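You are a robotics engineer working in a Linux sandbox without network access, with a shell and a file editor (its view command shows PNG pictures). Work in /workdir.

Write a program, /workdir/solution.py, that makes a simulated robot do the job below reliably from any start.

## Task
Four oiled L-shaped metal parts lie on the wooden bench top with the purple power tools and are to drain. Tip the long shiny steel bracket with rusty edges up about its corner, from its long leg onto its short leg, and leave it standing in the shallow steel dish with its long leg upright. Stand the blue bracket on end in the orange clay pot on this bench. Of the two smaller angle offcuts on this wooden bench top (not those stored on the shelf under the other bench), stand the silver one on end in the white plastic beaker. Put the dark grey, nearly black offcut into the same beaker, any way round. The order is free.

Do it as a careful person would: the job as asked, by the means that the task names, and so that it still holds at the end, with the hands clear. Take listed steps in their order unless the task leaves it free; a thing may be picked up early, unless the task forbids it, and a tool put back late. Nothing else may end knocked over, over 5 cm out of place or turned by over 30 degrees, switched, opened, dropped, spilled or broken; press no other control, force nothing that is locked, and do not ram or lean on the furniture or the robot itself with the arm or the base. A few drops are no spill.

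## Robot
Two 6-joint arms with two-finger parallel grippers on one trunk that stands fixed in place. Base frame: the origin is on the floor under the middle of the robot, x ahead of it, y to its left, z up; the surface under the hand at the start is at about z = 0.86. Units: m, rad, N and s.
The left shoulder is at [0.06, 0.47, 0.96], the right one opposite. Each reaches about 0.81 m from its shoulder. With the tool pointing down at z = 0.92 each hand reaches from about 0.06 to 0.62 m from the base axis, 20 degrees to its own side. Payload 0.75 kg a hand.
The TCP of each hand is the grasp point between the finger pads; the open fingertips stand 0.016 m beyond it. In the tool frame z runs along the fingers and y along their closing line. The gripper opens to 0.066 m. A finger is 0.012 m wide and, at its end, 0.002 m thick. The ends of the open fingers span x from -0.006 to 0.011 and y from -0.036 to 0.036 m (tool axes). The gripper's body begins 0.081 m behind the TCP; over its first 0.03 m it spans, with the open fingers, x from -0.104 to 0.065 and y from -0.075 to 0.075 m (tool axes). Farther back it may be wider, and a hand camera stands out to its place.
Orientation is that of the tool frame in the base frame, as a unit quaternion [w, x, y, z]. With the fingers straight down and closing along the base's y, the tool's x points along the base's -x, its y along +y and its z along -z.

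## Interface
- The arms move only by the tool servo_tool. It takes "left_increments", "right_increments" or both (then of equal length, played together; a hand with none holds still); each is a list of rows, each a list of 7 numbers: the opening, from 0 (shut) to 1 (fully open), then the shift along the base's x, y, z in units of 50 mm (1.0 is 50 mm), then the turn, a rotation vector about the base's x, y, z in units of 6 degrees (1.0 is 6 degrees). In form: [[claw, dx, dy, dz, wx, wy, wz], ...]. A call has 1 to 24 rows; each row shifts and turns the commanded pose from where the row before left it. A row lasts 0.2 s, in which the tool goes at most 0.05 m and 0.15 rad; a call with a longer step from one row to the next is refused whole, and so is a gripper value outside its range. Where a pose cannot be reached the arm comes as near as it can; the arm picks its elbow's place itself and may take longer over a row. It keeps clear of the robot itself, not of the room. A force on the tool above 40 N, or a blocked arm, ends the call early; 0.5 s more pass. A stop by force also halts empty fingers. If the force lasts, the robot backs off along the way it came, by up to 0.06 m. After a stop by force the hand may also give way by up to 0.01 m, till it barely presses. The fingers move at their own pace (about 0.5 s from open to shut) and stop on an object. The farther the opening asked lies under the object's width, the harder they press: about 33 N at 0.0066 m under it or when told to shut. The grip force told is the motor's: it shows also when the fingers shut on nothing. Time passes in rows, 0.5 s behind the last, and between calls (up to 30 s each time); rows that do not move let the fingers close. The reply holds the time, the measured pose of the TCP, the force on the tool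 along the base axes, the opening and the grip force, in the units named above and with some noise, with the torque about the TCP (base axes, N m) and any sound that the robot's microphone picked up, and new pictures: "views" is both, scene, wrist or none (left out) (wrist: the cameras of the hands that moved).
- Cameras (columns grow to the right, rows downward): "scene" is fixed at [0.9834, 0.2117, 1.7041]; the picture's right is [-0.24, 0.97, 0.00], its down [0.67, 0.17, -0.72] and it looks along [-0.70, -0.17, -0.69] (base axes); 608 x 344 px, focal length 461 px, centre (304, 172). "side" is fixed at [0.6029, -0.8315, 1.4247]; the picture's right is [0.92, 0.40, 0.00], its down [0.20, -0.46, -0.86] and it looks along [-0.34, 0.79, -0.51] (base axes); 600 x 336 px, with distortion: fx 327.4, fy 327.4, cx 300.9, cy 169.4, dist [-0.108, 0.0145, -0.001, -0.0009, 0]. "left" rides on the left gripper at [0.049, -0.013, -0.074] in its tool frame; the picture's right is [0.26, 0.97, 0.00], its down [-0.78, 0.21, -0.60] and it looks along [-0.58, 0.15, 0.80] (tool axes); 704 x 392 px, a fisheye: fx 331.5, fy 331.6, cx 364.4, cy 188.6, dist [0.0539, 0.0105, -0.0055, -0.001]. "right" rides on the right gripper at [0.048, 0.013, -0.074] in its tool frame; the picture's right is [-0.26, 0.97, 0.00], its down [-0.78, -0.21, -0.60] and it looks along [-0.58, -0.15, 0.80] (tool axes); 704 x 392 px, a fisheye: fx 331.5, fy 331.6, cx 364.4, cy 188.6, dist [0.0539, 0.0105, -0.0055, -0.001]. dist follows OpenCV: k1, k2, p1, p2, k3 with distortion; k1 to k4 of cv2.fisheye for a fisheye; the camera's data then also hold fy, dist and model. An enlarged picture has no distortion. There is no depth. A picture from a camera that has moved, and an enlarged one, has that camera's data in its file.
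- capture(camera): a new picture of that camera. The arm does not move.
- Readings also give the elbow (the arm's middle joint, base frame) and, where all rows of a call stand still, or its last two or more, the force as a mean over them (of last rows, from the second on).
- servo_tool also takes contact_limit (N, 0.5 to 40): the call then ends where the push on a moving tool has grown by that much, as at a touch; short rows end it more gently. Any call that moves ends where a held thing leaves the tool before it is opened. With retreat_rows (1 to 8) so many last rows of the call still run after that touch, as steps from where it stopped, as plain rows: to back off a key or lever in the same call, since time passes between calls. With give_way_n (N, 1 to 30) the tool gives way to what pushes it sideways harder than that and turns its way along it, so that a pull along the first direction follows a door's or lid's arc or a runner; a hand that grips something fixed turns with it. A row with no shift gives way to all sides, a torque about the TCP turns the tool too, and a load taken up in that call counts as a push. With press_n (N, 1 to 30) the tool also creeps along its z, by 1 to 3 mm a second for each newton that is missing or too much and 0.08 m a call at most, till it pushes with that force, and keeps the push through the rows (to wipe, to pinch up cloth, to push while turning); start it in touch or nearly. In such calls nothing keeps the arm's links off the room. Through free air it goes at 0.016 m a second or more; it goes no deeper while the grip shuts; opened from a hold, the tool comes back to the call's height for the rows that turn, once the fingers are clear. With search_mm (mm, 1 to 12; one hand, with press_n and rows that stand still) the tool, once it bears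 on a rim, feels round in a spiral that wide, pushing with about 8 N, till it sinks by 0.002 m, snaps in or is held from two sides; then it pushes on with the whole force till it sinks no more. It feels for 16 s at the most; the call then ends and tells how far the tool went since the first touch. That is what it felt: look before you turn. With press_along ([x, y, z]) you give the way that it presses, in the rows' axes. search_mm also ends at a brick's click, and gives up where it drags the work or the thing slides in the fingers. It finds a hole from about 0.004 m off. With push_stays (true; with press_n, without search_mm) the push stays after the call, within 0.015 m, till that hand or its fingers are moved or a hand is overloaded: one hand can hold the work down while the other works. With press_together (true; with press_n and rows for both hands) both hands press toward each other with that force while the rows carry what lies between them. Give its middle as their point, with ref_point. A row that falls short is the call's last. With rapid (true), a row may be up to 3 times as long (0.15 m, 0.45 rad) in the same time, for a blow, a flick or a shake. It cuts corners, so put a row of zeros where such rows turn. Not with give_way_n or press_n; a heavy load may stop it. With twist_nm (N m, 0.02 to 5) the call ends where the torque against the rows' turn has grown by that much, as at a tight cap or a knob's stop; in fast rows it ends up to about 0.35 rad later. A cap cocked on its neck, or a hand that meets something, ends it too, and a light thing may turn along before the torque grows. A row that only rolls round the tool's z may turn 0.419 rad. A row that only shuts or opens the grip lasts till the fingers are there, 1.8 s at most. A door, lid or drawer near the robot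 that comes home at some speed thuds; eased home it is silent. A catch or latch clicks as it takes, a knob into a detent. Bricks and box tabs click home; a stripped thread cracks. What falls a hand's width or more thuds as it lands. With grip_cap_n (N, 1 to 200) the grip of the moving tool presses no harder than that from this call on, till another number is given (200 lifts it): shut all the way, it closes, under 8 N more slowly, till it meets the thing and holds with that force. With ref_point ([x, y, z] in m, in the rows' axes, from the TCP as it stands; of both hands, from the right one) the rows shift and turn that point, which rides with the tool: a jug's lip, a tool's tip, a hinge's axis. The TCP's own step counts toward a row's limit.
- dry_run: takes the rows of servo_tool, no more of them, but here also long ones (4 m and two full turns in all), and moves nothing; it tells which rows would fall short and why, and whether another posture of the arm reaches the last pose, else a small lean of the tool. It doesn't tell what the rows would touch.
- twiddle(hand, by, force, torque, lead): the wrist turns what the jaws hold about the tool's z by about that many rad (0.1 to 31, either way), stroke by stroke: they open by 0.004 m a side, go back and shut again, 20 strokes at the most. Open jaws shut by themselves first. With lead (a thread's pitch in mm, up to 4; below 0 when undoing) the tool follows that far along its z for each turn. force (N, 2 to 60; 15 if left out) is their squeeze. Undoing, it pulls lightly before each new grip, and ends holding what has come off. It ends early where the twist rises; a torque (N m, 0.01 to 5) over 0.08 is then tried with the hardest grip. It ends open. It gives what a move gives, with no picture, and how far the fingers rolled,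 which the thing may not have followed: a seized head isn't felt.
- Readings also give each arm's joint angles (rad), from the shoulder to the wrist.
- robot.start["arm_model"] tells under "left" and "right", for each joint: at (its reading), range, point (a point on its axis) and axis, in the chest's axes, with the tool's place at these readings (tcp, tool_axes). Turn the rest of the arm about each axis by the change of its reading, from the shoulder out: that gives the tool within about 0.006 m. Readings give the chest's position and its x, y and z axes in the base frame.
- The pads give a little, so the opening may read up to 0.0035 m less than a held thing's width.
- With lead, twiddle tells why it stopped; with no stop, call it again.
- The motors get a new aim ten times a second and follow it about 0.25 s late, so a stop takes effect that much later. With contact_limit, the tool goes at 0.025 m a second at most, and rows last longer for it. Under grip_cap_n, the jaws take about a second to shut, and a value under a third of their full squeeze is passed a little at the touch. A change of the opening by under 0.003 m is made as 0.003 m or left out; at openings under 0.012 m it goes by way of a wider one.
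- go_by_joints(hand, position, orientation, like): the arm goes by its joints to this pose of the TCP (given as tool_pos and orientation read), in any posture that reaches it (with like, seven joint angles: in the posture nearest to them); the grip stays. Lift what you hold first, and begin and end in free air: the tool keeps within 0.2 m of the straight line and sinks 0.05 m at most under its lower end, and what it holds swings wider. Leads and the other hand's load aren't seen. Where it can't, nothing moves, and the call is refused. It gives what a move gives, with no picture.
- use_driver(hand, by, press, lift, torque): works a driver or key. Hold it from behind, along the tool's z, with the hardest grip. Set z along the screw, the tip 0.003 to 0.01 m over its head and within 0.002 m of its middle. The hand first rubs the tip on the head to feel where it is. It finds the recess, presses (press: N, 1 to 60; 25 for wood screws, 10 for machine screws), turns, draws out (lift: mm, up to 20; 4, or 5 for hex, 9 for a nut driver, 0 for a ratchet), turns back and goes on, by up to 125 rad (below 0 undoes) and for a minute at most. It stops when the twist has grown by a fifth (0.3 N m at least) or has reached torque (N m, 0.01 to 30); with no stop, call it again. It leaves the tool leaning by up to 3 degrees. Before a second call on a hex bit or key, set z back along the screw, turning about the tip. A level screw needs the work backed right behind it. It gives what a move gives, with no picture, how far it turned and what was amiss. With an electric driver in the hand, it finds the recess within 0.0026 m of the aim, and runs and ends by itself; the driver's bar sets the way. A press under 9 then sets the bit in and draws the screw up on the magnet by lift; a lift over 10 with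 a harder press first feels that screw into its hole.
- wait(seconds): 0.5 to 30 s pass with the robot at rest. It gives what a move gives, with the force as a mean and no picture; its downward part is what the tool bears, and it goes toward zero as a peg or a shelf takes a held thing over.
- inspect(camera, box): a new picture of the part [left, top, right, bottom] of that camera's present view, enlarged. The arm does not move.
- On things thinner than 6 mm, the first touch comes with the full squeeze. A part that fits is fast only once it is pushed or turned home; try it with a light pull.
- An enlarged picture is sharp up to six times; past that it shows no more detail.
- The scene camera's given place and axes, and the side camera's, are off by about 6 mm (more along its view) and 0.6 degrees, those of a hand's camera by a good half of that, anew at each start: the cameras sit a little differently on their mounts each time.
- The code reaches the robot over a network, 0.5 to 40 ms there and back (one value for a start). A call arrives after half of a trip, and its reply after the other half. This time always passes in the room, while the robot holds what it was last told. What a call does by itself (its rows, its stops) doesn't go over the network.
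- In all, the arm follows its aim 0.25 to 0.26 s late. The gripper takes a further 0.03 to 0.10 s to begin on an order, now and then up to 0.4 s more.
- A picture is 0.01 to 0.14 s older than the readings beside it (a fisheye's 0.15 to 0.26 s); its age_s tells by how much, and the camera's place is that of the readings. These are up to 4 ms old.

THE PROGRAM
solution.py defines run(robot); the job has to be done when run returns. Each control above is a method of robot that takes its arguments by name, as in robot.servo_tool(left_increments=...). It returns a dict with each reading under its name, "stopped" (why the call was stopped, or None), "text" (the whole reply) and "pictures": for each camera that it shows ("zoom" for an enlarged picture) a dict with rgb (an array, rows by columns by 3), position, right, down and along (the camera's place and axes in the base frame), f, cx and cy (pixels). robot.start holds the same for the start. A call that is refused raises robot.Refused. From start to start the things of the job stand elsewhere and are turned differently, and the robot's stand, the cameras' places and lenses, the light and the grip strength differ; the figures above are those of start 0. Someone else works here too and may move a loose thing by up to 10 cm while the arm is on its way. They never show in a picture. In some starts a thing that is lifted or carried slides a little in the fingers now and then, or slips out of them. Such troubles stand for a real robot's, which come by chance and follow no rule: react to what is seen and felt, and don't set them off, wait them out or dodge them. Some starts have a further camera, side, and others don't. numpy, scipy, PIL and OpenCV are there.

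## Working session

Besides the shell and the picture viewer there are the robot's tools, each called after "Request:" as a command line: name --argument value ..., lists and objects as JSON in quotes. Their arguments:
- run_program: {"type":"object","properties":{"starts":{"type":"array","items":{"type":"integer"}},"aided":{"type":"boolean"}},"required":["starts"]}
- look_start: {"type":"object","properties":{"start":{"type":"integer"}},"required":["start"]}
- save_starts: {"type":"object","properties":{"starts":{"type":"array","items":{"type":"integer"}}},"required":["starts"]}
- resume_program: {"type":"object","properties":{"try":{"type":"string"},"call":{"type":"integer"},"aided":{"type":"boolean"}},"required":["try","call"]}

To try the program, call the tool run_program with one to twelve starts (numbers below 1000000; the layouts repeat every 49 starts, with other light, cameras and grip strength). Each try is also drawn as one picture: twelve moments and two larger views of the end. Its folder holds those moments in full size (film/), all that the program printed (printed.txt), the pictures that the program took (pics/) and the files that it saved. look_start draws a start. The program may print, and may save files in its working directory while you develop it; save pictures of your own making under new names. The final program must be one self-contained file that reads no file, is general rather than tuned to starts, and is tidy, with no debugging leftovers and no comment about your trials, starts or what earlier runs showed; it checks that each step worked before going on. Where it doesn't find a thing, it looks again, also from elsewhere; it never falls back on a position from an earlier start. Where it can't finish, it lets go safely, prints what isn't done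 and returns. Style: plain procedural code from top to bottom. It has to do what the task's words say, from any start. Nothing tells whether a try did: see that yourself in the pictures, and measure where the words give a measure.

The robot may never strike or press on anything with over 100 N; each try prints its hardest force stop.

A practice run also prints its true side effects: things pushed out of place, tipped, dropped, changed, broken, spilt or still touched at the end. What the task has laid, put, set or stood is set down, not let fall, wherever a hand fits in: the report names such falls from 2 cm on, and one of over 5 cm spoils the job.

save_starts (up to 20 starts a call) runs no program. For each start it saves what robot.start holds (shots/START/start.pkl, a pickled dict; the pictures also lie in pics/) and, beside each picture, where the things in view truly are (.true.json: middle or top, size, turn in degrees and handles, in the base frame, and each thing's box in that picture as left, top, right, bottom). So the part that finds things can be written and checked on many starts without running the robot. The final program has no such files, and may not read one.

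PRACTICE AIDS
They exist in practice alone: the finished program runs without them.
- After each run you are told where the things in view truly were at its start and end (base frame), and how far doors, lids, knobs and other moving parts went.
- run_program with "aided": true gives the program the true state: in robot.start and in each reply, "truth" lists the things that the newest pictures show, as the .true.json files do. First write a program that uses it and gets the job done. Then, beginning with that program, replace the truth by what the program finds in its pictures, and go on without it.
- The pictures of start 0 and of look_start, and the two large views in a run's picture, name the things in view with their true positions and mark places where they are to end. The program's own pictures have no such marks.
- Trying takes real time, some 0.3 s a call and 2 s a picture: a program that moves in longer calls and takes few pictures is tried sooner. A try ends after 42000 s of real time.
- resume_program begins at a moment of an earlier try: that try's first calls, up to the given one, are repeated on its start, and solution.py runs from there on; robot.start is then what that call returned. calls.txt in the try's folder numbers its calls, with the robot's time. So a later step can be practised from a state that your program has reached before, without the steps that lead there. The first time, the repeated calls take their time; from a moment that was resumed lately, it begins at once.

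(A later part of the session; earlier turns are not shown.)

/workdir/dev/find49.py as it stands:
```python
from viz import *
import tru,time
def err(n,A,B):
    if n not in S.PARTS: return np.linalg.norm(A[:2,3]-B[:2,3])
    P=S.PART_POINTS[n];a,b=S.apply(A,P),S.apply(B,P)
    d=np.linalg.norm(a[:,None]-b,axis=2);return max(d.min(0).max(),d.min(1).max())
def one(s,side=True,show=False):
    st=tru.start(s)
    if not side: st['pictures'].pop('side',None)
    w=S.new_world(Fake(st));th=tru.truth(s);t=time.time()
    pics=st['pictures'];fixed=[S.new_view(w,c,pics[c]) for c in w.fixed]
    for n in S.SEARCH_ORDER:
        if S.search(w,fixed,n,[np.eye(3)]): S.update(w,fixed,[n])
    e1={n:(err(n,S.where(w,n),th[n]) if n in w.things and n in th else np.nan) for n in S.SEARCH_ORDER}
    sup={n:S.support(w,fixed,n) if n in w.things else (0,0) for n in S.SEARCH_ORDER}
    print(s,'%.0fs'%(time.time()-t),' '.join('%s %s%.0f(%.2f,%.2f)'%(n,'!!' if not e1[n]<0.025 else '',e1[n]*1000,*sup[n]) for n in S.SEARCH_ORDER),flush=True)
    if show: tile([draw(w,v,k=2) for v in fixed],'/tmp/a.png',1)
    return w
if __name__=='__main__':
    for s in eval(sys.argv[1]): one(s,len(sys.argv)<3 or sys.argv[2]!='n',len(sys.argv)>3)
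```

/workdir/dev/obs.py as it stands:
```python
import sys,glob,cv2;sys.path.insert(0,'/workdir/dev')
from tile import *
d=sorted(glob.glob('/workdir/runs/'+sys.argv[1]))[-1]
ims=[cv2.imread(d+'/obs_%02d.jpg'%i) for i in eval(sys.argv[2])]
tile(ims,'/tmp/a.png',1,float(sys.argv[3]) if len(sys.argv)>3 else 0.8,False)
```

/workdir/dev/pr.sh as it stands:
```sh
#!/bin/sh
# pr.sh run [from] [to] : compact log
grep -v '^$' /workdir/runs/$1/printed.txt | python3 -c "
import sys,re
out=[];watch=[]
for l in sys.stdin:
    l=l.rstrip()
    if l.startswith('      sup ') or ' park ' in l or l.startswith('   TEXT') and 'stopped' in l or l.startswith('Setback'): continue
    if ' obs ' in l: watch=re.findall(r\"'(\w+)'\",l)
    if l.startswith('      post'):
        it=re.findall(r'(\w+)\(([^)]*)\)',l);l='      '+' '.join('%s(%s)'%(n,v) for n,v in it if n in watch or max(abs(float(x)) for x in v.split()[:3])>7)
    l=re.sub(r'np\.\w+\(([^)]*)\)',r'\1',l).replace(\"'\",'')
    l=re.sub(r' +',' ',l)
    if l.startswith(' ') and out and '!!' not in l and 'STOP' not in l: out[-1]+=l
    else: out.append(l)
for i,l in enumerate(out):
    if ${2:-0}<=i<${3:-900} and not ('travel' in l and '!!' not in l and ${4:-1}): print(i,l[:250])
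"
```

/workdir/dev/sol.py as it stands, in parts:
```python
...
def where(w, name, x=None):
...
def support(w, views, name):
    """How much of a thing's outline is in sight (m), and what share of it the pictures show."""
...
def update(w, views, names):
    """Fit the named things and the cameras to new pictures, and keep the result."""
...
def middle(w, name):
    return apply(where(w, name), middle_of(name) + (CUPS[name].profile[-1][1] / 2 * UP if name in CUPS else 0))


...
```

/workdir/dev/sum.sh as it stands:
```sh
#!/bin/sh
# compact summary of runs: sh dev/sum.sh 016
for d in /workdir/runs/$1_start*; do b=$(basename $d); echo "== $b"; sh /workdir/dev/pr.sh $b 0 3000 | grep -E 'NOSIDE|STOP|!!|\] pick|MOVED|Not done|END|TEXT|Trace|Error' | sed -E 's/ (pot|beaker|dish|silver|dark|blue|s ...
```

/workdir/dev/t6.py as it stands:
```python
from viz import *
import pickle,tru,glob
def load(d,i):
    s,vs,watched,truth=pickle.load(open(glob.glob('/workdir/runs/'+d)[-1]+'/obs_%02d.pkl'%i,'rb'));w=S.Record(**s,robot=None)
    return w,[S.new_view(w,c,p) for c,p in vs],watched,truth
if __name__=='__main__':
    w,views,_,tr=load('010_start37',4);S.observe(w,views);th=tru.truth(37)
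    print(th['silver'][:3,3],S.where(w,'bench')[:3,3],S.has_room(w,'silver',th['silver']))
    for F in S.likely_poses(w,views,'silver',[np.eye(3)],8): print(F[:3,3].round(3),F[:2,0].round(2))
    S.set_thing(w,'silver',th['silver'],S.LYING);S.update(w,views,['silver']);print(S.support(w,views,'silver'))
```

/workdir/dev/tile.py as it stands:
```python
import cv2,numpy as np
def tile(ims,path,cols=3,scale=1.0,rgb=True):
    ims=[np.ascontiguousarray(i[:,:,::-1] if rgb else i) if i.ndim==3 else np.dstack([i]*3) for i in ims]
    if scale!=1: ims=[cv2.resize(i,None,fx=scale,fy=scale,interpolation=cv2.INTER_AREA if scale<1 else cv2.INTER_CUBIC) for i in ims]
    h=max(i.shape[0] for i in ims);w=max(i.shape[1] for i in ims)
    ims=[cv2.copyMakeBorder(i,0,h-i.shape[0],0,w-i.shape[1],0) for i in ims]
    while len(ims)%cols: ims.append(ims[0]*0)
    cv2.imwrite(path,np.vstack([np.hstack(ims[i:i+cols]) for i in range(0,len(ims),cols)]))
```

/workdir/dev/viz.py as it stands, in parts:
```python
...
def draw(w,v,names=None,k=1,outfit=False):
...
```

Request:
run_program --starts '[100,102,103,106,107,108,109,110]' --aided true

```text
start 100: the program ran to its end; ended at 474 s after 358 calls; force stops 0; side effects: none; picture: runs/016_start100/film.png
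truly, at the start (base frame, m): gate bracket middle [0.396, -0.179, 0.885], turned -140.0 degrees; steel parts dish middle [0.379, -0.433, 0.876], turned -157.0 degrees; powder coated bracket middle [0.47, 0.036, 0.882], turned -79.0 degrees; clay pot middle [0.494, 0.195, 0.906], turned 153.0 degrees; angle offcut middle [0.32, 0.0, 0.875], turned -90.0 degrees; plastic beaker middle [0.331, 0.222, 0.93], turned -52.0 degrees; angle offcut middle [0.391, -0.004, 0.875], turned 94.0 degrees; driver drill chuck middle [0.565, -0.135, 1.036], turned to 0.0 degrees (shut 0.0, open 360.0); sponge middle [0.565, 0.43, 0.878]; spare trimmer guard middle [0.557, 0.62, 0.873], turned -90.0 degrees; heat gun trigger middle [0.6, -0.34, 0.992], slid to -0.0 (shut 0.0, open 0.007); driver drill trigger middle [0.66, -0.17, 0.994], slid to -0.0 (shut 0.0, open 0.007)
truly, at the end (base frame, m): gate bracket middle [0.382, -0.432, 0.944], turned -176.0 degrees; steel parts dish middle [0.379, -0.433, 0.876], turned -157.0 degrees; powder coated bracket middle [0.494, 0.194, 0.94], turned -101.0 degrees; clay pot middle [0.494, 0.195, 0.906], turned 153.0 degrees; angle offcut middle [0.333, 0.2, 0.944], turned -140.0 degrees; plastic beaker middle [0.332, 0.224, 0.93], turned -52.0 degrees; angle offcut middle [0.349, 0.245, 0.944], turned 40.0 degrees; heat gun trigger middle [0.6, -0.34, 0.992], slid to -0.0 (shut 0.0, open 0.007); spare trimmer guard middle [0.557, 0.62, 0.873], turned -90.0 degrees; glue gun trigger middle [0.63, -0.7, 0.992], slid to -0.0 (shut 0.0, open 0.007); glue gun switch middle [0.67, -0.702, 1.077], turned to -25.0 degrees (shut -25.0, open 25.0); sponge middle [0.565, 0.43, 0.878]; heat gun middle [0.605, -0.341, 0.99], turned -10.0 degrees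; glue gun middle [0.66, -0.697, 0.987], turned 5.0 degrees; spliced cable piece middle [0.6, -0.53, 0.864], turned -87.0 degrees
truly, parts that move: driver drill chuck turns from 0 (shut) to 360 (open) degrees: 0 at the start, 0 to 0 on the way, 0 at the end; heat gun trigger slides from 0 (shut) to 7 (open) mm: -0 at the start, -0 to -0 on the way, -0 at the end; driver drill trigger slides from 0 (shut) to 7 (open) mm: -0 at the start, -0 to -0 on the way, -0 at the end; middle batten screw slides from 0 (shut) to 20 (open) mm: 0 at the start, 0 to 0 on the way, 0 at the end; left batten screw slides from 0 (shut) to 20 (open) mm: 0 at the start, 0 to 0 on the way, 0 at the end; bits drawer slides from 0 (shut) to 350 (open) mm: 0 at the start, 0 to 0 on the way, 0 at the end; right batten screw slides from 0 (shut) to 20 (open) mm: 20 at the start, 20 to 20 on the way, 20 at the end; driver drill direction slider slides from 0 (shut) to 6 (open) mm: 0 at the start, 0 to 0 on the way, 0 at the end

start 102: the program ran to its end; ended at 465 s after 385 calls; force stops 0; side effects: none; picture: runs/016_start102/film.png
truly, at the start (base frame, m): gate bracket middle [0.452, -0.079, 0.885], turned -35.0 degrees; steel parts dish middle [0.529, -0.335, 0.876], turned -137.0 degrees; powder coated bracket middle [0.563, 0.138, 0.882], turned -99.0 degrees; clay pot middle [0.582, 0.368, 0.906], turned -138.0 degrees; angle offcut middle [0.42, 0.1, 0.875], turned -90.0 degrees; plastic beaker middle [0.418, 0.331, 0.93], turned 74.0 degrees; angle offcut middle [0.483, 0.124, 0.875], turned 75.0 degrees; driver drill chuck middle [0.665, -0.035, 1.036], turned to 0.0 degrees (shut 0.0, open 360.0)
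truly, at the end (base frame, m): gate bracket middle [0.53, -0.335, 0.944], turned -103.0 degrees; steel parts dish middle [0.529, -0.335, 0.876], turned -137.0 degrees; powder coated bracket middle [0.583, 0.366, 0.941], turned 124.0 degrees; clay pot middle [0.582, 0.367, 0.906], turned -139.0 degrees; angle offcut middle [0.421, 0.31, 0.944], turned -2.0 degrees; plastic beaker middle [0.418, 0.331, 0.93], turned 74.0 degrees; angle offcut middle [0.432, 0.347, 0.944], turned -2.0 degrees
truly, parts that move: driver drill chuck turns from 0 (shut) to 360 (open) degrees: 0 at the start, 0 to 0 on the way, 0 at the end; heat gun trigger slides from 0 (shut) to 7 (open) mm: -0 at the start, -0 to -0 on the way, -0 at the end; pack H release button slides from 0 (shut) to 3 (open) mm: -0 at the start, -0 to -0 on the way, -0 at the end; right batten screw slides from 0 (shut) to 20 (open) mm: 20 at the start, 20 to 20 on the way, 20 at the end; driver drill trigger slides from 0 (shut) to 7 (open) mm: -0 at the start, -0 to -0 on the way, -0 at the end; pack G release button slides from 0 (shut) to 3 (open) mm: -0 at the start, -0 to -0 on the way, -0 at the end; driver drill direction slider slides from 0 (shut) to 6 (open) mm: 0 at the start, 0 to 0 on the way, 0 at the end; left batten screw slides from 0 (shut) to 20 (open) mm: 0 at the start, 0 to 0 on the way, 0 at the end

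start 103: the program ran to its end; ended at 564 s after 429 calls; force stops 0; side effects: none; picture: runs/016_start103/film.png
truly, at the start (base frame, m): gate bracket middle [0.421, -0.142, 0.885], turned -167.0 degrees; steel parts dish middle [0.574, -0.372, 0.876], turned -105.0 degrees; powder coated bracket middle [0.575, 0.057, 0.882], turned 102.0 degrees; clay pot middle [0.584, 0.285, 0.906], turned -1.0 degrees; angle offcut middle [0.412, 0.028, 0.875], turned 104.0 degrees; plastic beaker middle [0.431, 0.265, 0.93], turned -26.0 degrees; angle offcut middle [0.497, 0.037, 0.875], turned -96.0 degrees
truly, at the end (base frame, m): gate bracket middle [0.576, -0.371, 0.944], turned -130.0 degrees; steel parts dish middle [0.574, -0.372, 0.876], turned -105.0 degrees; powder coated bracket middle [0.586, 0.284, 0.941], turned 153.0 degrees; clay pot middle [0.584, 0.285, 0.906], turned -1.0 degrees; angle offcut middle [0.447, 0.251, 0.944], turned 38.0 degrees; plastic beaker middle [0.431, 0.265, 0.93], turned -26.0 degrees; angle offcut middle [0.449, 0.276, 0.944], turned -142.0 degrees
truly, parts that move: driver drill chuck turns from 0 (shut) to 360 (open) degrees: 0 at the start, 0 to 0 on the way, 0 at the end; bits drawer slides from 0 (shut) to 350 (open) mm: 0 at the start, 0 to 0 on the way, 0 at the end; right batten screw slides from 0 (shut) to 20 (open) mm: 20 at the start, 20 to 20 on the way, 20 at the end; pack H release button slides from 0 (shut) to 3 (open) mm: -0 at the start, -0 to -0 on the way, -0 at the end; pack G release button slides from 0 (shut) to 3 (open) mm: -0 at the start, -0 to -0 on the way, -0 at the end; heat gun trigger slides from 0 (shut) to 7 (open) mm: -0 at the start, -0 to -0 on the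 way, -0 at the end; driver drill trigger slides from 0 (shut) to 7 (open) mm: -0 at the start, -0 to -0 on the way, -0 at the end; driver drill direction slider slides from 0 (shut) to 6 (open) mm: 0 at the start, 0 to 0 on the way, 0 at the end

start 106: the program ran to its end; ended at 427 s after 342 calls; force stops 0; side effects: none; picture: runs/016_start106/film.png
truly, at the start (base frame, m): gate bracket middle [0.577, -0.05, 0.885], turned -107.0 degrees; steel parts dish middle [0.566, -0.386, 0.876], turned -98.0 degrees; powder coated bracket middle [0.568, 0.157, 0.882], turned 52.0 degrees; clay pot middle [0.582, 0.316, 0.906], turned -83.0 degrees; angle offcut middle [0.399, 0.055, 0.875], turned 74.0 degrees; plastic beaker middle [0.428, 0.397, 0.93], turned -137.0 degrees; angle offcut middle [0.485, 0.1, 0.875], turned -90.0 degrees
truly, at the end (base frame, m): gate bracket middle [0.567, -0.386, 0.944], turned -127.0 degrees; steel parts dish middle [0.566, -0.386, 0.876], turned -98.0 degrees; powder coated bracket middle [0.582, 0.305, 0.928], turned 99.0 degrees; clay pot middle [0.581, 0.314, 0.906], turned -81.0 degrees; angle offcut middle [0.445, 0.383, 0.944], turned 37.0 degrees; plastic beaker middle [0.429, 0.397, 0.93], turned -137.0 degrees; angle offcut middle [0.444, 0.407, 0.944], turned -143.0 degrees
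truly, parts that move: driver drill chuck turns from 0 (shut) to 360 (open) degrees: 0 at the start, 0 to 0 on the way, 0 at the end; heat gun trigger slides from 0 (shut) to 7 (open) mm: -0 at the start, -0 to -0 on the way, -0 at the end; pack H release button slides from 0 (shut) to 3 (open) mm: -0 at the start, -0 to -0 on the way, -0 at the end; bits drawer slides from 0 (shut) to 350 (open) mm: 0 at the start, 0 to 0 on the way, 0 at the end; right batten screw slides from 0 (shut) to 20 (open) mm: 20 at the start, 20 to 20 on the way, 20 at the end; driver drill trigger slides from 0 (shut) to 7 (open) mm: -0 at the start, -0 to -0 on the way, -0 at the end; middle batten screw slides from 0 (shut) to 20 (open) mm: 0 at the start, 0 to 0 on the way, 0 at the end; left batten screw slides from 0 (shut) to 20 (open) mm: 0 at the start, 0 to 0 on the way, 0 at the end

start 107: the program ran to its end; ended at 347 s after 296 calls; force stops 0; side effects: none; picture: runs/016_start107/film.png
truly, at the start (base frame, m): gate bracket middle [0.544, -0.036, 0.885], turned 166.0 degrees; steel parts dish middle [0.554, -0.286, 0.876], turned 119.0 degrees; powder coated bracket middle [0.461, 0.266, 0.882], turned -178.0 degrees; clay pot middle [0.592, 0.407, 0.906], turned 99.0 degrees; angle offcut middle [0.421, 0.134, 0.875], turned 92.0 degrees; plastic beaker middle [0.406, 0.4, 0.93], turned 101.0 degrees; angle offcut middle [0.534, 0.098, 0.875], turned 84.0 degrees
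truly, at the end (base frame, m): gate bracket middle [0.557, -0.288, 0.944], turned 90.0 degrees; steel parts dish middle [0.554, -0.286, 0.876], turned 118.0 degrees; powder coated bracket middle [0.593, 0.407, 0.941], turned -142.0 degrees; clay pot middle [0.592, 0.407, 0.906], turned 99.0 degrees; angle offcut middle [0.397, 0.499, 0.944], turned 24.0 degrees; plastic beaker middle [0.412, 0.487, 0.93], turned 99.0 degrees; angle offcut middle [0.426, 0.502, 0.944], turned 24.0 degrees
truly, parts that move: heat gun trigger slides from 0 (shut) to 7 (open) mm: -0 at the start, -0 to -0 on the way, -0 at the end; driver drill chuck turns from 0 (shut) to 360 (open) degrees: 0 at the start, 0 to 0 on the way, 0 at the end; pack H release button slides from 0 (shut) to 3 (open) mm: -0 at the start, -0 to -0 on the way, -0 at the end; drivers drawer slides from 0 (shut) to 350 (open) mm: 0 at the start, 0 to 0 on the way, 0 at the end; glue gun trigger slides from 0 (shut) to 7 (open) mm: -0 at the start, -0 to -0 on the way, -0 at the end; middle batten screw slides from 0 (shut) to 20 (open) mm: 0 at the start, 0 to 0 on the way, 0 at the end; pack F release button slides from 0 (shut) to 3 (open) mm: -0 at the start, -0 to -0 on the way, -0 at the end; left batten screw slides from 0 (shut) to 20 (open) mm: 0 at the start, 0 to 0 on the way, 0 at the end

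start 108: the program ran to its end; ended at 495 s after 311 calls; force stops 0; side effects: none; picture: runs/016_start108/film.png
truly, at the start (base frame, m): gate bracket middle [0.421, -0.172, 0.885], turned 173.0 degrees; steel parts dish middle [0.563, -0.34, 0.876], turned 5.0 degrees; powder coated bracket middle [0.578, 0.002, 0.882], turned -132.0 degrees; clay pot middle [0.586, 0.241, 0.906], turned -12.0 degrees; angle offcut middle [0.379, 0.026, 0.875], turned 110.0 degrees; plastic beaker middle [0.429, 0.314, 0.93], turned -155.0 degrees; angle offcut middle [0.482, -0.018, 0.875], turned 81.0 degrees; driver drill chuck middle [0.665, -0.086, 1.036], turned to 0.0 degrees (shut 0.0, open 360.0)
truly, at the end (base frame, m): gate bracket middle [0.564, -0.34, 0.944], turned 137.0 degrees; steel parts dish middle [0.563, -0.34, 0.876], turned 5.0 degrees; powder coated bracket middle [0.588, 0.242, 0.936], turned -123.0 degrees; clay pot middle [0.586, 0.241, 0.906], turned -12.0 degrees; angle offcut middle [0.359, 0.018, 0.875], turned 118.0 degrees; plastic beaker middle [0.429, 0.314, 0.93], turned -155.0 degrees; angle offcut middle [0.442, 0.325, 0.944], turned 41.0 degrees
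truly, parts that move: driver drill chuck turns from 0 (shut) to 360 (open) degrees: 0 at the start, 0 to 0 on the way, 0 at the end; right batten screw slides from 0 (shut) to 20 (open) mm: 20 at the start, 20 to 20 on the way, 20 at the end; heat gun trigger slides from 0 (shut) to 7 (open) mm: -0 at the start, -0 to -0 on the way, -0 at the end; pack H release button slides from 0 (shut) to 3 (open) mm: -0 at the start, -0 to -0 on the way, -0 at the end; driver drill trigger slides from 0 (shut) to 7 (open) mm: -0 at the start, -0 to -0 on the way, -0 at the end; pack G release button slides from 0 (shut) to 3 (open) mm: -0 at the start, -0 to -0 on the way, -0 at the end; bits drawer slides from 0 (shut) to 350 (open) mm: 0 at the start, 0 to 0 on the way, 0 at the end; left batten screw slides from 0 (shut) to 20 (open) mm: 0 at the start, 0 to 0 on the way, 0 at the end

start 109: the program ran to its end; ended at 497 s after 394 calls; force stops 0; side effects: none; picture: runs/016_start109/film.png
truly, at the start (base frame, m): gate bracket middle [0.461, -0.14, 0.885], turned -1.0 degrees; steel parts dish middle [0.49, -0.489, 0.876], turned 118.0 degrees; powder coated bracket middle [0.564, -0.005, 0.882], turned 92.0 degrees; clay pot middle [0.575, 0.143, 0.906], turned 10.0 degrees; angle offcut middle [0.398, 0.026, 0.875], turned 109.0 degrees; plastic beaker middle [0.429, 0.228, 0.93], turned 93.0 degrees; angle offcut middle [0.477, 0.037, 0.875], turned 88.0 degrees; driver drill chuck middle [0.665, -0.136, 1.036], turned to 0.0 degrees (shut 0.0, open 360.0)
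truly, at the end (base frame, m): gate bracket middle [0.488, -0.489, 0.944], turned -76.0 degrees; steel parts dish middle [0.49, -0.489, 0.876], turned 118.0 degrees; powder coated bracket middle [0.575, 0.141, 0.938], turned 75.0 degrees; clay pot middle [0.575, 0.143, 0.906], turned 10.0 degrees; angle offcut middle [0.451, 0.228, 0.944], turned -92.0 degrees; plastic beaker middle [0.429, 0.228, 0.93], turned 93.0 degrees; angle offcut middle [0.405, 0.226, 0.944], turned 88.0 degrees
truly, parts that move: driver drill chuck turns from 0 (shut) to 360 (open) degrees: 0 at the start, 0 to 0 on the way, 0 at the end; heat gun trigger slides from 0 (shut) to 7 (open) mm: -0 at the start, -0 to -0 on the way, -0 at the end; middle batten screw slides from 0 (shut) to 20 (open) mm: 0 at the start, 0 to 0 on the way, 0 at the end; pack H release button slides from 0 (shut) to 3 (open) mm: -0 at the start, -0 to -0 on the way, -0 at the end; bits drawer slides from 0 (shut) to 350 (open) mm: 0 at the start, 0 to 0 on the way, 0 at the end; pack G release button slides from 0 (shut) to 3 (open) mm: -0 at the start, -0 to -0 on the way, -0 at the end; left batten screw slides from 0 (shut) to 20 (open) mm: 0 at the start, 0 to 0 on the way, 0 at the end; right batten screw slides from 0 (shut) to 20 (open) mm: 20 at the start, 20 to 20 on the way, 20 at the end

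start 110: the program ran to its end; ended at 544 s after 374 calls; force stops 0; side effects: none; picture: runs/016_start110/film.png
truly, at the start (base frame, m): gate bracket middle [0.403, -0.135, 0.885], turned -89.0 degrees; steel parts dish middle [0.284, -0.299, 0.876], turned 166.0 degrees; powder coated bracket middle [0.409, 0.027, 0.882], turned -126.0 degrees; clay pot middle [0.431, 0.229, 0.906], turned 4.0 degrees; angle offcut middle [0.228, -0.009, 0.875], turned -102.0 degrees; plastic beaker middle [0.271, 0.209, 0.93], turned 79.0 degrees; angle offcut middle [0.314, 0.029, 0.875], turned -90.0 degrees; driver drill chuck middle [0.515, -0.086, 1.036], turned to 0.0 degrees (shut 0.0, open 360.0); heat gun trigger middle [0.55, -0.29, 0.992], slid to -0.0 (shut 0.0, open 0.007); left batten screw middle [0.515, 0.14, 0.904], slid to 0.0 (shut 0.0, open 0.02); middle batten screw middle [0.515, 0.07, 0.904], slid to 0.0 (shut 0.0, open 0.02); driver drill trigger middle [0.61, -0.12, 0.994], slid to -0.0 (shut 0.0, open 0.007); heat gun middle [0.555, -0.291, 0.99], turned -10.0 degrees; driver drill direction slider middle [0.629, -0.124, 1.01], slid to 0.0 (shut 0.0, open 0.006); driver drill middle [0.612, -0.121, 0.987], turned -20.0 degrees; right batten screw middle [0.515, 0.0, 0.884], slid to 0.02 (shut 0.0, open 0.02)
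truly, at the end (base frame, m): gate bracket middle [0.285, -0.299, 0.944], turned -173.0 degrees; steel parts dish middle [0.284, -0.299, 0.876], turned 166.0 degrees; powder coated bracket middle [0.431, 0.23, 0.931], turned -95.0 degrees; clay pot middle [0.431, 0.229, 0.906], turned 4.0 degrees; angle offcut middle [0.291, 0.203, 0.944], turned 115.0 degrees; plastic beaker middle [0.272, 0.209, 0.93], turned 79.0 degrees; angle offcut middle [0.256, 0.187, 0.944], turned 115.0 degrees; glue gun trigger middle [0.58, -0.65, 0.992], slid to -0.0 (shut 0.0, open 0.007); glue gun switch middle [0.62, -0.652, 1.077], turned to -25.0 degrees (shut -25.0, open 25.0); glue gun middle [0.61, -0.648, 0.987], turned 5.0 degrees; sponge middle [0.515, 0.48, 0.878]; spare trimmer guard middle [0.508, 0.67, 0.873], turned -90.0 degrees; heat gun trigger middle [0.55, -0.29, 0.992], slid to -0.0 (shut 0.0, open 0.007); spliced cable piece middle [0.55, -0.48, 0.864], turned -87.0 degrees; heat gun middle [0.555, -0.291, 0.99], turned -10.0 degrees; pack J release button middle [0.562, -0.652, 0.881], slid to -0.0 (shut 0.0, open 0.003)
truly, parts that move: driver drill chuck turns from 0 (shut) to 360 (open) degrees: 0 at the start, 0 to 0 on the way, 0 at the end; heat gun trigger slides from 0 (shut) to 7 (open) mm: -0 at the start, -0 to -0 on the way, -0 at the end; left batten screw slides from 0 (shut) to 20 (open) mm: 0 at the start, 0 to 0 on the way, 0 at the end; middle batten screw slides from 0 (shut) to 20 (open) mm: 0 at the start, 0 to 0 on the way, 0 at the end; driver drill trigger slides from 0 (shut) to 7 (open) mm: -0 at the start, -0 to -0 on the way, -0 at the end; driver drill direction slider slides from 0 (shut) to 6 (open) mm: 0 at the start, 0 to 0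 on the way, 0 at the end; right batten screw slides from 0 (shut) to 20 (open) mm: 20 at the start, 20 to 20 on the way, 20 at the end; bits drawer slides from 0 (shut) to 350 (open) mm: 0 at the start, 0 to 0 on the way, 0 at the end
```

```bash
cd /workdir; pkill -f 'sleep 120'; head -14 /tmp/mon.txt | cut -c1-100; sed -n 60,72p /tmp/mon.txt | cut -c1-100; sh dev/sum.sh 016
```

```text
18:30:10
Mem:            3984         354        3419          13         444        3630
  RSS %CPU CMD
13592  0.2 /process_api --firecracker-init --addr 0.0.0.0:2024 --max-ws-buffer-size 32768 
 5296  0.0 bash /dev/fd/3
 4260  0.0 sh /workdir/dev/pr.sh 015_start50 0 3000
 4212  0.0 sh dev/sum.sh 015
 3976  0.0 ps -eo rss,pcpu,cmd --sort=-rss
 3632  0.0 awk /\] pick/{printf "%s:%s %s %s %s; ",$1,$5,$6,substr($7,1,1),$8; p=1; next}{
 3500  0.0 bash /dev/fd/3
18:32:10
Mem:            3984        1483        2156          13         577        2500
21620  0.2 /process_api --firecracker-init --addr 0.0.0.0:2024 --max-ws-buffer-size 32768 
18:40:10
Mem:            3984        1547        1878          13         797        2436
  RSS %CPU CMD
21084  0.2 /process_api --firecracker-init --addr 0.0.0.0:2024 --max-ws-buffer-size 32768 
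== 016_start100
12:stand dark l c3.8; 
29 [63 t83] obs 9 [beaker, dark] MOVED [dark] 1.59/0.94 0.55/0.64 up 1
31:tip steel r c4.0; 56:shift silver r c3.9; 71:stand silver l c2.6; 
78  STOPPED call 182 stopped in row 6 (left hand): the held thing left the tool; 
85:stand silver l c2.4; 105:shift blue r c3.8; 121:tip blue l c3.1; 
161 END calls 358 t 474.4 real 827
== 016_start102
12:stand dark l c2.3; 31:shift blue l c2.3; 46:tip blue l c1.6; 
60 [147 t193] obs 21 [blue, pot] MOVED [blue] 0.77/0.92 1.07/0.85 corner [597 287 139] grip [98 1 6] up 36
72:shift steel r c3.1; 89:tip steel r c0.5; 113:shift silver l c3.8; 129:stand silver l c2.4; 
163 END calls 385 t 464.8 real 825
== 016_start103
12:stand dark l c2.8; 31:stand silver l c4.2; 52:shift steel r c2.2; 69:tip steel r c0.7; 93:shift blue l c2.7; 109:tip blue l c1.8; 
117  STOPPED call 291 stopped in row 8 (left hand): the held thing left the tool; 
118  !! tip_up: stopped in row 8 (left hand): the held thing left the tool; 
125:tip blue l c4.6; 
134  STOPPED call 322 stopped in row 8 (left hand): the held thing left the tool; 
135  !! tip_up: stopped in row 8 (left hand): the held thing left the tool; 
142:shift blue l c2.1; 
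152  STOPPED call 349 stopped in row 8 (left hand): the held thing left the tool; 
153  !! travel: stopped in row 8 (left hand): the held thing left the tool; 
154  !! lay_down: stopped in row 8 (left hand): the held thing left the tool; 
160:tip blue l c3.7; 
199 END calls 429 t 563.9 real 937
== 016_start106
12:stand dark l c2.4; 31:stand silver l c2.7; 50:shift steel r c3.8; 67:tip steel r c0.6; 91:shift blue l c5.8; 107:tip blue l c1.1; 
146 END calls 342 t 426.9 real 743
== 016_start107
12:tip blue l c1.1; 
14 [23 t46] obs 4 [blue] MOVED [beaker] 0.94/0.97 corner [406 264 -1]
36:stand dark l c2.4; 55:stand silver l c2.4; 74:shift steel l c5.8; 90:tip steel r c2.0; 
130 END calls 296 t 347.3 real 621
== 016_start108
0 NOSIDE
4 [7 t22] obs 0 [] MOVED [dark, silver]
35:stand silver l c2.2; 54:shift steel r c2.1; 71:tip steel r c0.5; 95:shift blue l c2.9; 111:tip blue l c1.5; 
173 Not done: the dark offcut standing in the beaker
174 END calls 311 t 495.4 real 779
== 016_start109
12:tip steel r c2.3; 
21  STOPPED call 38 stopped in row 7 (right hand): the held thing left the tool; 
22  !! tip_up: stopped in row 7 (right hand): the held thing left the tool; 
28:tip steel r c3.2; 52:shift silver l c4.1; 68:stand silver l c2.3; 87:shift blue l c4.3; 102:tip blue l c2.2; 126:shift dark r c4.5; 142:stand dark l c2.5; 
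149 [349 t432] obs 48 [dark] MOVED [dark] 0.82/0.52
152 [354 t442] obs 49 [dark, beaker, silver] MOVED [dark] 0.38/0.72 1.26/0.94 0.32/0.89 up 1 up 0
177 END calls 394 t 497.1 real 863
== 016_start110
0 NOSIDE
13:shift steel r c2.2; 30:tip steel r c0.8; 54:shift blue l c2.6; 70:tip blue l c1.2; 
79 [169 t264] obs 26 [blue] MOVED [blue] 0.31/0.40 corner [241 321 0] grip [96 -2 6] up 29
94:shift silver r c3.9; 110:stand silver l c2.4; 
128 [281 t407] obs 42 [beaker, silver] MOVED [silver] 0.96/0.99 0.39/0.64 up 6
130:shift dark r c4.0; 146:stand dark l c2.8; 
183 END calls 374 t 544.0 real 925
```

```bash
cd /workdir; sh dev/pr.sh 016_start108 0 35 0 | cut -c1-260; sh dev/pr.sh 016_start108 135 180 | cut -c1-200; python dev/obs.py 016_start108 '[0,1,2]' 0.6
```

```text
0 NOSIDE
1 [0 t0] survey
2 [0 t0] travel left off [ 0.8 -0.5 -1.8] lag [ 0.8 -0.5 -1.8] w 0.0660 F [9.0, 2.3, 11.1] calls-> 3
3 [3 t16] travel right off [ 0.1 2.4 -3.3] lag [ 0.1 2.4 -3.3] w 0.0660 F [12.1, 22.5, 12.2] calls-> 5
4 [7 t22] obs 0 [] MOVED [dark, silver] cpu 4.2 pot(11 -0 1) dark(235 278 65 t90/0) silver(6 -4 -0 y-0)
5 [7 t22] travel right off [ 0.9 -0.7 0.3] lag [ 1.1 -1. 0.4] w 0.0660 F [17.8, 11.1, 8.9] calls-> 8
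6 [10 t30] obs 1 [] cpu 0.4 pot(12 1 1) dark(236 279 65 t90/0)
7 [10 t30] travel right off [-1.6 1.2 -0.9] lag [-0.6 0.8 -0.3] w 0.0660 F [9.5, -2.4, 12.0] calls-> 11
8 [11 t35] travel left off [ 1.9 -0.9 -0.5] lag [ 1.9 -0.9 -0.5] w 0.0660 F [-14.2, 11.4, -10.4] calls-> 12
9 [14 t39] obs 2 [] cpu 0.5 pot(10 2 1) dark(236 281 65 t90/0)
10 [14 t39] travel left off [-0.7 0.3 -0.7] lag [-0.1 0.2 -0.6] w 0.0660 F [16.5, -3.8, 5.8] calls-> 15
11 [16 t42] obs 3 [] cpu 0.3 pot(9 2 1) dark(234 281 65 t90/0)
12 [16 t42] survey
13 [16 t42] travel left off [-2.5 1. 1.2] lag [-1. 0.6 1.1] w 0.0660 F [9.1, 3.3, 10.7] calls-> 17
14 [17 t48] travel right off [-0. -0.9 1.6] lag [-0. -0.9 1.6] w 0.0660 F [4.2, 12.3, 8.3] calls-> 18
15 [20 t53] obs 4 [] cpu 0.6 
16 [20 t53] travel right off [ 0.3 -0.4 -2.8] lag [ 0.1 -0.1 -2.4] w 0.0660 F [-14.0, -11.9, -12.2] calls-> 21
17 [23 t57] obs 5 [] cpu 0.4 
18 [23 t57] travel right off [0.2 0.2 1.1] lag [0.7 1.5 1.5] w 0.0660 F [8.4, -2.0, 11.9] calls-> 24
19 [24 t62] travel left off [0.6 0.1 0.6] lag [ 0.8 -0. 0.6] w 0.0660 F [1.6, -0.3, 6.4] calls-> 25
20 [27 t66] obs 6 [] cpu 0.4 
21 [27 t66] travel left off [ 0.6 -0.6 -0.4] lag [ 0.7 -0.5 -0.4] w 0.0660 F [14.3, -5.5, 6.9] calls-> 28
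22 [29 t70] obs 7 [] cpu 0.2 
23 [29 t70] survey
24 [29 t70] travel left off [-1.3 1.7 0.2] lag [-0.6 0.7 0.1] w 0.0660 F [9.4, 2.6, 9.7] calls-> 30
25 [30 t76] travel right off [-0.6 -1.6 0.4] lag [-0.6 -1.6 0.4] w 0.0660 F [-5.1, 3.8, -1.8] calls-> 31
26 [33 t80] obs 8 [] cpu 0.6 
27 [33 t80] travel right off [ 1.1 -1.7 -1.5] lag [ 1.7 -0.6 -2. ] w 0.0660 F [1.0, -0.2, 5.7] calls-> 35
28 [37 t89] obs 9 [] cpu 0.4 
29 [37 t89] travel right off [ 0.6 -0.2 -0.1] lag [-0.6 0.8 0.9] w 0.0660 F [9.6, -2.1, 12.7] calls-> 39
30 [39 t96] travel left off [ 2.2 -0.8 1.5] lag [ 2.2 -0.9 1.5] w 0.0660 F [-13.1, 10.2, -15.7] calls-> 40
31 [42 t100] obs 10 [] cpu 0.5 
32 [42 t100] travel left off [ 0.7 0.6 -0.8] lag [-0. 0.3 -1.6] w 0.0660 F [22.3, -3.7, 8.2] calls-> 44
33 [45 t110] obs 11 [] cpu 0.2 
34 [45 t110] next_plan cpu 0 {opening: 0.03}
135 [267 t384] check_cup right dish
138 [271 t391] obs 46 [dish, steel] cpu 0.4 0.62/0.97 2.01/0.71 dish(4 -2 -1) steel(3 -2 2 t90/90) up 0
139 [271 t391] next_plan cpu 0 None
140 [271 t391] check_cup left beaker
143 [275 t399] obs 47 [beaker, silver] cpu 0.4 0.92/1.00 0.41/0.72 beaker(4 0 1) silver(4 1 -0 t91/90) up 1
144 [275 t399] next_plan cpu 0 None
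145 [275 t399] survey
148 [281 t416] obs 48 [] cpu 0.4 
150 [285 t423] obs 49 [] cpu 0.3 
153 [290 t438] obs 50 [] cpu 0.4 
155 [292 t440] obs 51 [] cpu 0.2 
156 [292 t440] next_plan cpu 0 None
157 [292 t440] survey
160 [298 t459] obs 52 [] cpu 0.4 
162 [302 t469] obs 53 [] cpu 0.3 
165 [306 t478] obs 54 [] cpu 0.5 
167 [309 t486] obs 55 [] cpu 0.2 
168 [309 t486] next_plan cpu 0 None
170 Done: the steel bracket standing in the steel dish
171 Done: the blue bracket standing in the clay pot
172 Done: the silver offcut standing in the beaker
173 Not done: the dark offcut standing in the beaker
174 END calls 311 t 495.4 real 779
```

View /tmp/a.png

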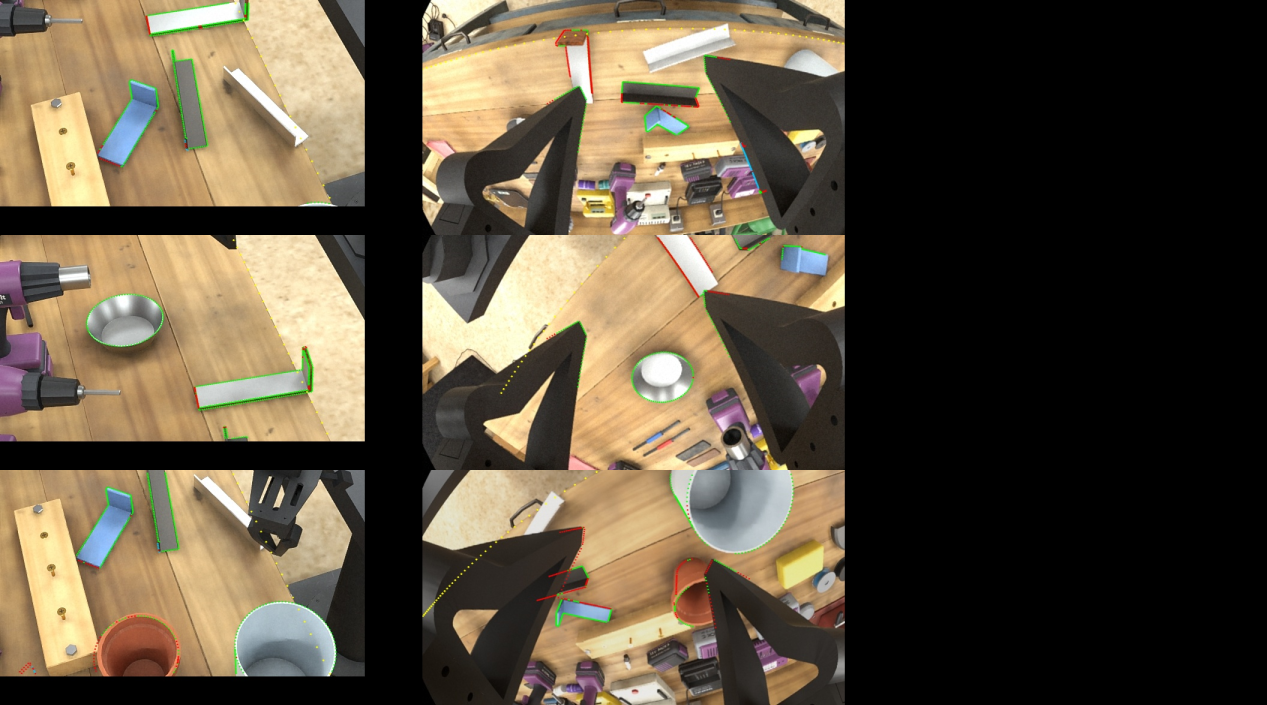

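```bash
cd /workdir/dev; export OMP_NUM_THREADS=1 OPENBLAS_NUM_THREADS=1; cat > q21.py <<'E'
import t6,time,numpy as np,viz,cv2
import sol as S
np.set_printoptions(precision=3,suppress=True)
w,V,wa,tr=t6.load('016_start108',0)
print([(t['name'],t['centre'],t['yaw']) for t in tr if 'off' in t['name']])
for n in w.things: print(n,S.middle(w,n) if n!='bench' else '',S.where(w,n)[:3,1],S.support(w,V,n))
S.update(w,V,list(w.things)+['right'])
for n in w.things: print(n,S.middle(w,n) if n!='bench' else '',S.where(w,n)[:3,1],S.support(w,V,n))
ims=[viz.draw(w,v) for v in V]
for c in('grey','dark'): ims+=[np.uint8(np.dstack([v.colours[c]*255]*3)) for v in V]
viz.tile(ims,'/tmp/a.png',2)
for i in (0,1,2,3,4,8,11,20,48):
    _,_,_,tr=t6.load('016_start108',i);print(i,[(t['centre'],t['yaw']) for t in tr if 'off' in t['name']][:2])
E
python q21.py; cat q13.py | head -40; ls ../runs/016_start108/pics | head
```

```text
[('angle offcut', [0.379, 0.026, 0.875], 110.0), ('angle offcut', [0.482, -0.018, 0.875], 81.0), ('angle offcut', [0.379, 0.026, 0.875], 110.0), ('angle offcut', [0.482, -0.018, 0.875], 81.0)]
bench  [ 0.001  1.    -0.   ] (np.float64(1.2611071161472345), np.float64(0.5298291529836869))
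pot [0.601 0.24  0.907] [-0.  1. -0.] (0.0, 0.0)
beaker [0.44  0.31  0.931] [ 0.     1.    -0.001] (np.float64(0.032), np.float64(0.7877003646766145))
blue [ 0.587 -0.004  0.882] [-0.745  0.667  0.   ] (np.float64(0.7297692307692307), np.float64(0.5008012300385247))
dark [0.402 0.043 0.875] [ 0.335 -0.942  0.   ] (np.float64(0.770222641509434), np.float64(0.2621003874308033))
dish [ 0.571 -0.341  0.876] [ 0.  1. -0.] (0.0, 0.0)
steel [ 0.429 -0.175  0.885] [0.127 0.992 0.   ] (np.float64(1.5022149321266969), np.float64(0.6290109864069657))
silver [ 0.493 -0.02   0.875] [0.167 0.986 0.   ] (np.float64(0.8804943396226416), np.float64(0.39762891905958286))
bench  [ 0.002  1.    -0.   ] (np.float64(1.2526466710824766), np.float64(0.7411360946515712))
pot [0.598 0.241 0.907] [-0.  1. -0.] (0.0, 0.0)
beaker [0.437 0.311 0.931] [ 0.001  1.    -0.001] (np.float64(0.028), np.float64(1.0))
blue [ 0.585 -0.003  0.883] [-0.739  0.674  0.   ] (np.float64(0.7176153846153847), np.float64(0.9161064269926507))
dark [0.401 0.033 0.875] [ 0.336 -0.942  0.   ] (np.float64(0.7491660377358491), np.float64(0.26726407124923074))
dish [ 0.569 -0.343  0.876] [-0.  1. -0.] (0.0, 0.0)
steel [ 0.427 -0.177  0.885] [0.125 0.992 0.002] (np.float64(1.5022149321266969), np.float64(0.7023056943110945))
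silver [ 0.49  -0.022  0.875] [0.166 0.986 0.   ] (np.float64(0.8804943396226416), np.float64(0.39163680382585975))
0 [([0.379, 0.026, 0.875], 110.0), ([0.482, -0.018, 0.875], 81.0)]
1 [([0.379, 0.026, 0.875], 110.0), ([0.482, -0.018, 0.875], 81.0)]
2 [([0.379, 0.026, 0.875], 110.0), ([0.482, -0.018, 0.875], 81.0)]
3 [([0.379, 0.026, 0.875], 110.0), ([0.482, -0.018, 0.875], 81.0)]
4 [([0.379, 0.026, 0.875], 110.0), ([0.482, -0.018, 0.875], 81.0)]
8 [([0.379, 0.026, 0.875], 110.0), ([0.482, -0.018, 0.875], 81.0)]
11 [([0.379, 0.026, 0.875], 110.0), ([0.482, -0.018, 0.875], 81.0)]
20 [([0.379, 0.026, 0.875], 110.0), ([0.442, 0.325, 0.944], 41.0)]
48 [([0.359, 0.018, 0.875], 118.0), ([0.442, 0.325, 0.944], 41.0)]
from t6 import *
import find49
def survey_views(run,idx):
    V=[]
    for i in idx:
        w,views,watched,tr=load(run,i);S.observe(w,views,watched);V+=S.freeze(w,views)
    return w,V
if __name__=='__main__':
    w,V=survey_views('012_start6',range(4));th=tru.truth(6)
    print({n:np.round(S.support(w,V,n),2) for n in w.things})
    for F in S.likely_poses(w,V,'dark',[np.eye(3)]): print(F[:3,3].round(3),F[:2,0].round(2),'%.3f'%find49.err('dark',F,th['dark']))
    print(S.search(w,V,'dark',[np.eye(3)]))
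    S.set_thing(w,'dark',th['dark'],S.LYING);S.update(w,V,['dark']);print(S.support(w,V,'dark'),S.has_room(w,'dark',S.where(w,'dark')),find49.err('dark',S.where(w,'dark'),th['dark']))
    print([np.round(S.support(w,[v],'dark'),2) for v in V])
000_left.json
000_left.png
000_right.json
000_right.png
000_scene.json
000_scene.png
000_side.json
000_side.png
009_zoom.json
009_zoom.png
```

View /tmp/a.png

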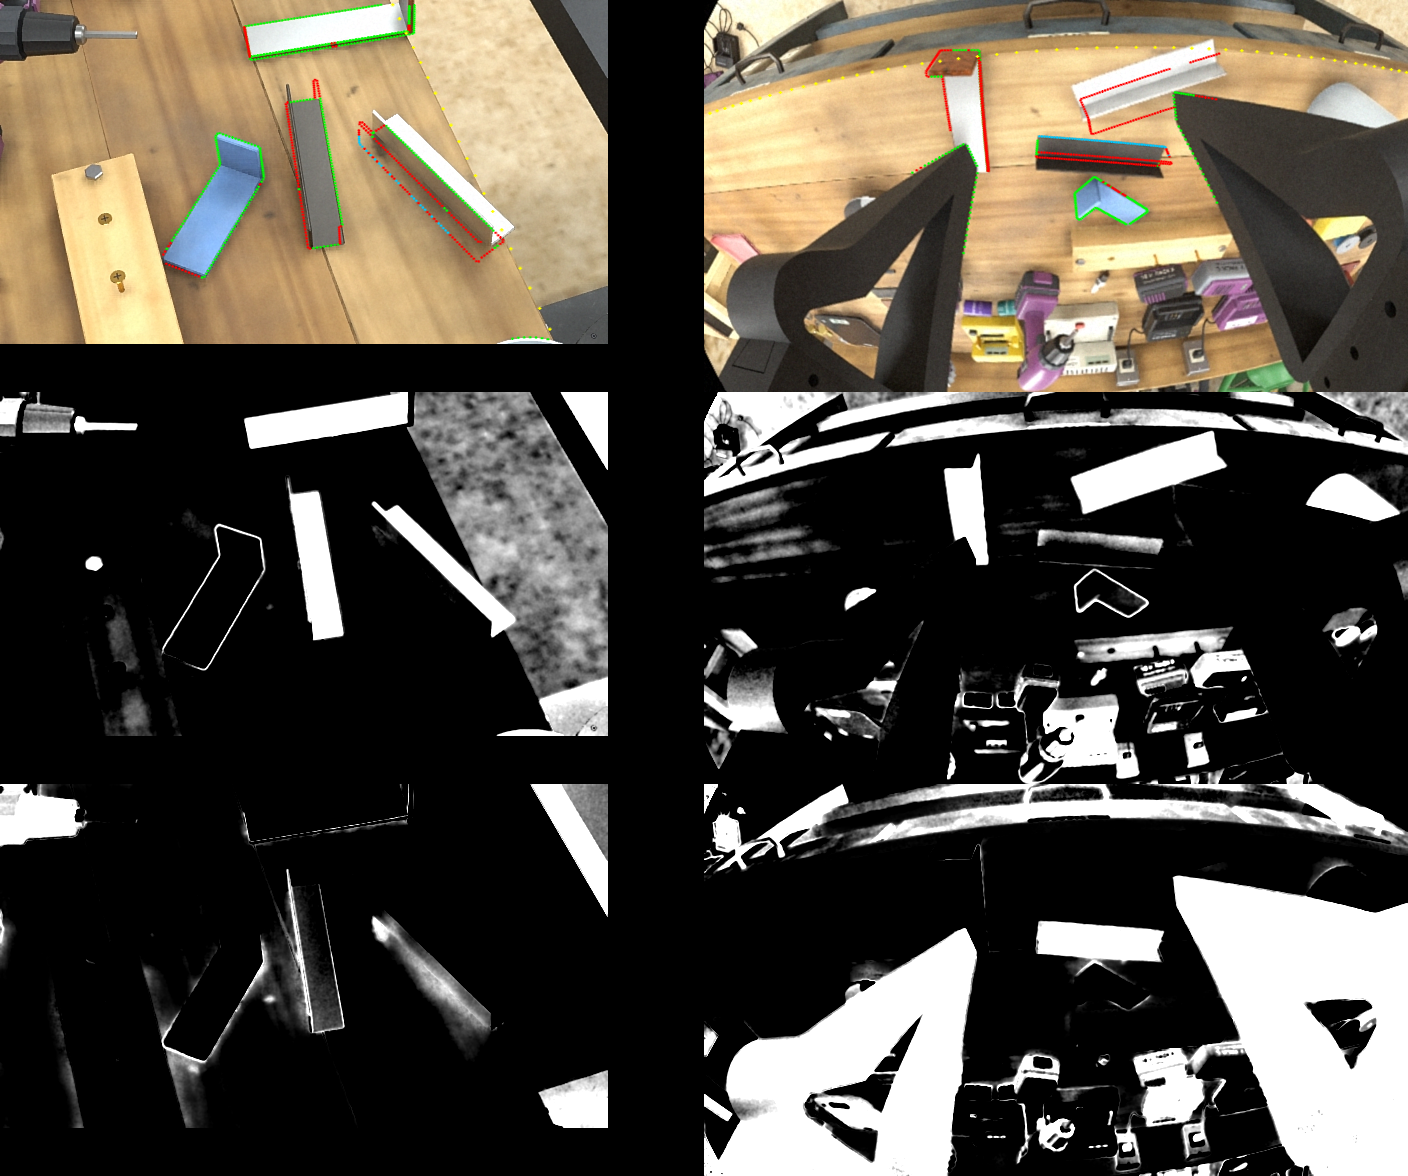

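```bash
cd /workdir/dev; export OMP_NUM_THREADS=1 OPENBLAS_NUM_THREADS=1; cat find49.py; cat tru.py | head -50
```

```text
from viz import *
import tru,time
def err(n,A,B):
    if n not in S.PARTS: return np.linalg.norm(A[:2,3]-B[:2,3])
    P=S.PART_POINTS[n];a,b=S.apply(A,P),S.apply(B,P)
    d=np.linalg.norm(a[:,None]-b,axis=2);return max(d.min(0).max(),d.min(1).max())
def one(s,side=True,show=False):
    st=tru.start(s)
    if not side: st['pictures'].pop('side',None)
    w=S.new_world(Fake(st));th=tru.truth(s);t=time.time()
    pics=st['pictures'];fixed=[S.new_view(w,c,pics[c]) for c in w.fixed]
    for n in S.SEARCH_ORDER:
        if S.search(w,fixed,n,[np.eye(3)]): S.update(w,fixed,[n])
    e1={n:(err(n,S.where(w,n),th[n]) if n in w.things and n in th else np.nan) for n in S.SEARCH_ORDER}
    sup={n:S.support(w,fixed,n) if n in w.things else (0,0) for n in S.SEARCH_ORDER}
    print(s,'%.0fs'%(time.time()-t),' '.join('%s %s%.0f(%.2f,%.2f)'%(n,'!!' if not e1[n]<0.025 else '',e1[n]*1000,*sup[n]) for n in S.SEARCH_ORDER),flush=True)
    if show: tile([draw(w,v,k=2) for v in fixed],'/tmp/a.png',1)
    return w
if __name__=='__main__':
    for s in eval(sys.argv[1]): one(s,len(sys.argv)<3 or sys.argv[2]!='n',len(sys.argv)>3)
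import json,glob,pickle,numpy as np
from vis0 import truth_things
REF={'driver drill chuck':(0.565,-0.236),'heat gun':(0.605,-0.441),'driver drill':(0.662,-0.271),'sponge':(0.565,0.33),'spare trimmer guard':(0.558,0.52),'right batten screw':(0.565,-0.15),'left batten screw':(0.565,-0.01)}
def start(s): return pickle.load(open(f'/workdir/shots/{s}/start.pkl','rb'))
def listing(s):
    T={}
    for f in sorted(glob.glob(f'/workdir/shots/{s%49}/pics/*.true.json')):
        for t in json.load(open(f))['things']: T[(t['name'],tuple(t['centre']))]=t
    return list(T.values())
def truth(s):
    tr=listing(s);th=truth_things(tr)
    o=np.median([np.array(t['centre'][:2])-REF[t['name']] for t in tr if t['name'] in REF],0)+REF['driver drill chuck']
    th['bench']=np.eye(4);th['bench'][:3,3]=[*o,0.86];return th
_t=truth
def truth(s):
    import warnings
    with warnings.catch_warnings():
        warnings.simplefilter('ignore');th=_t(s)
    th['bench'][:2,3]=pickle.load(open('/workdir/dev/bench.pkl','rb'))[s%49];return th
```

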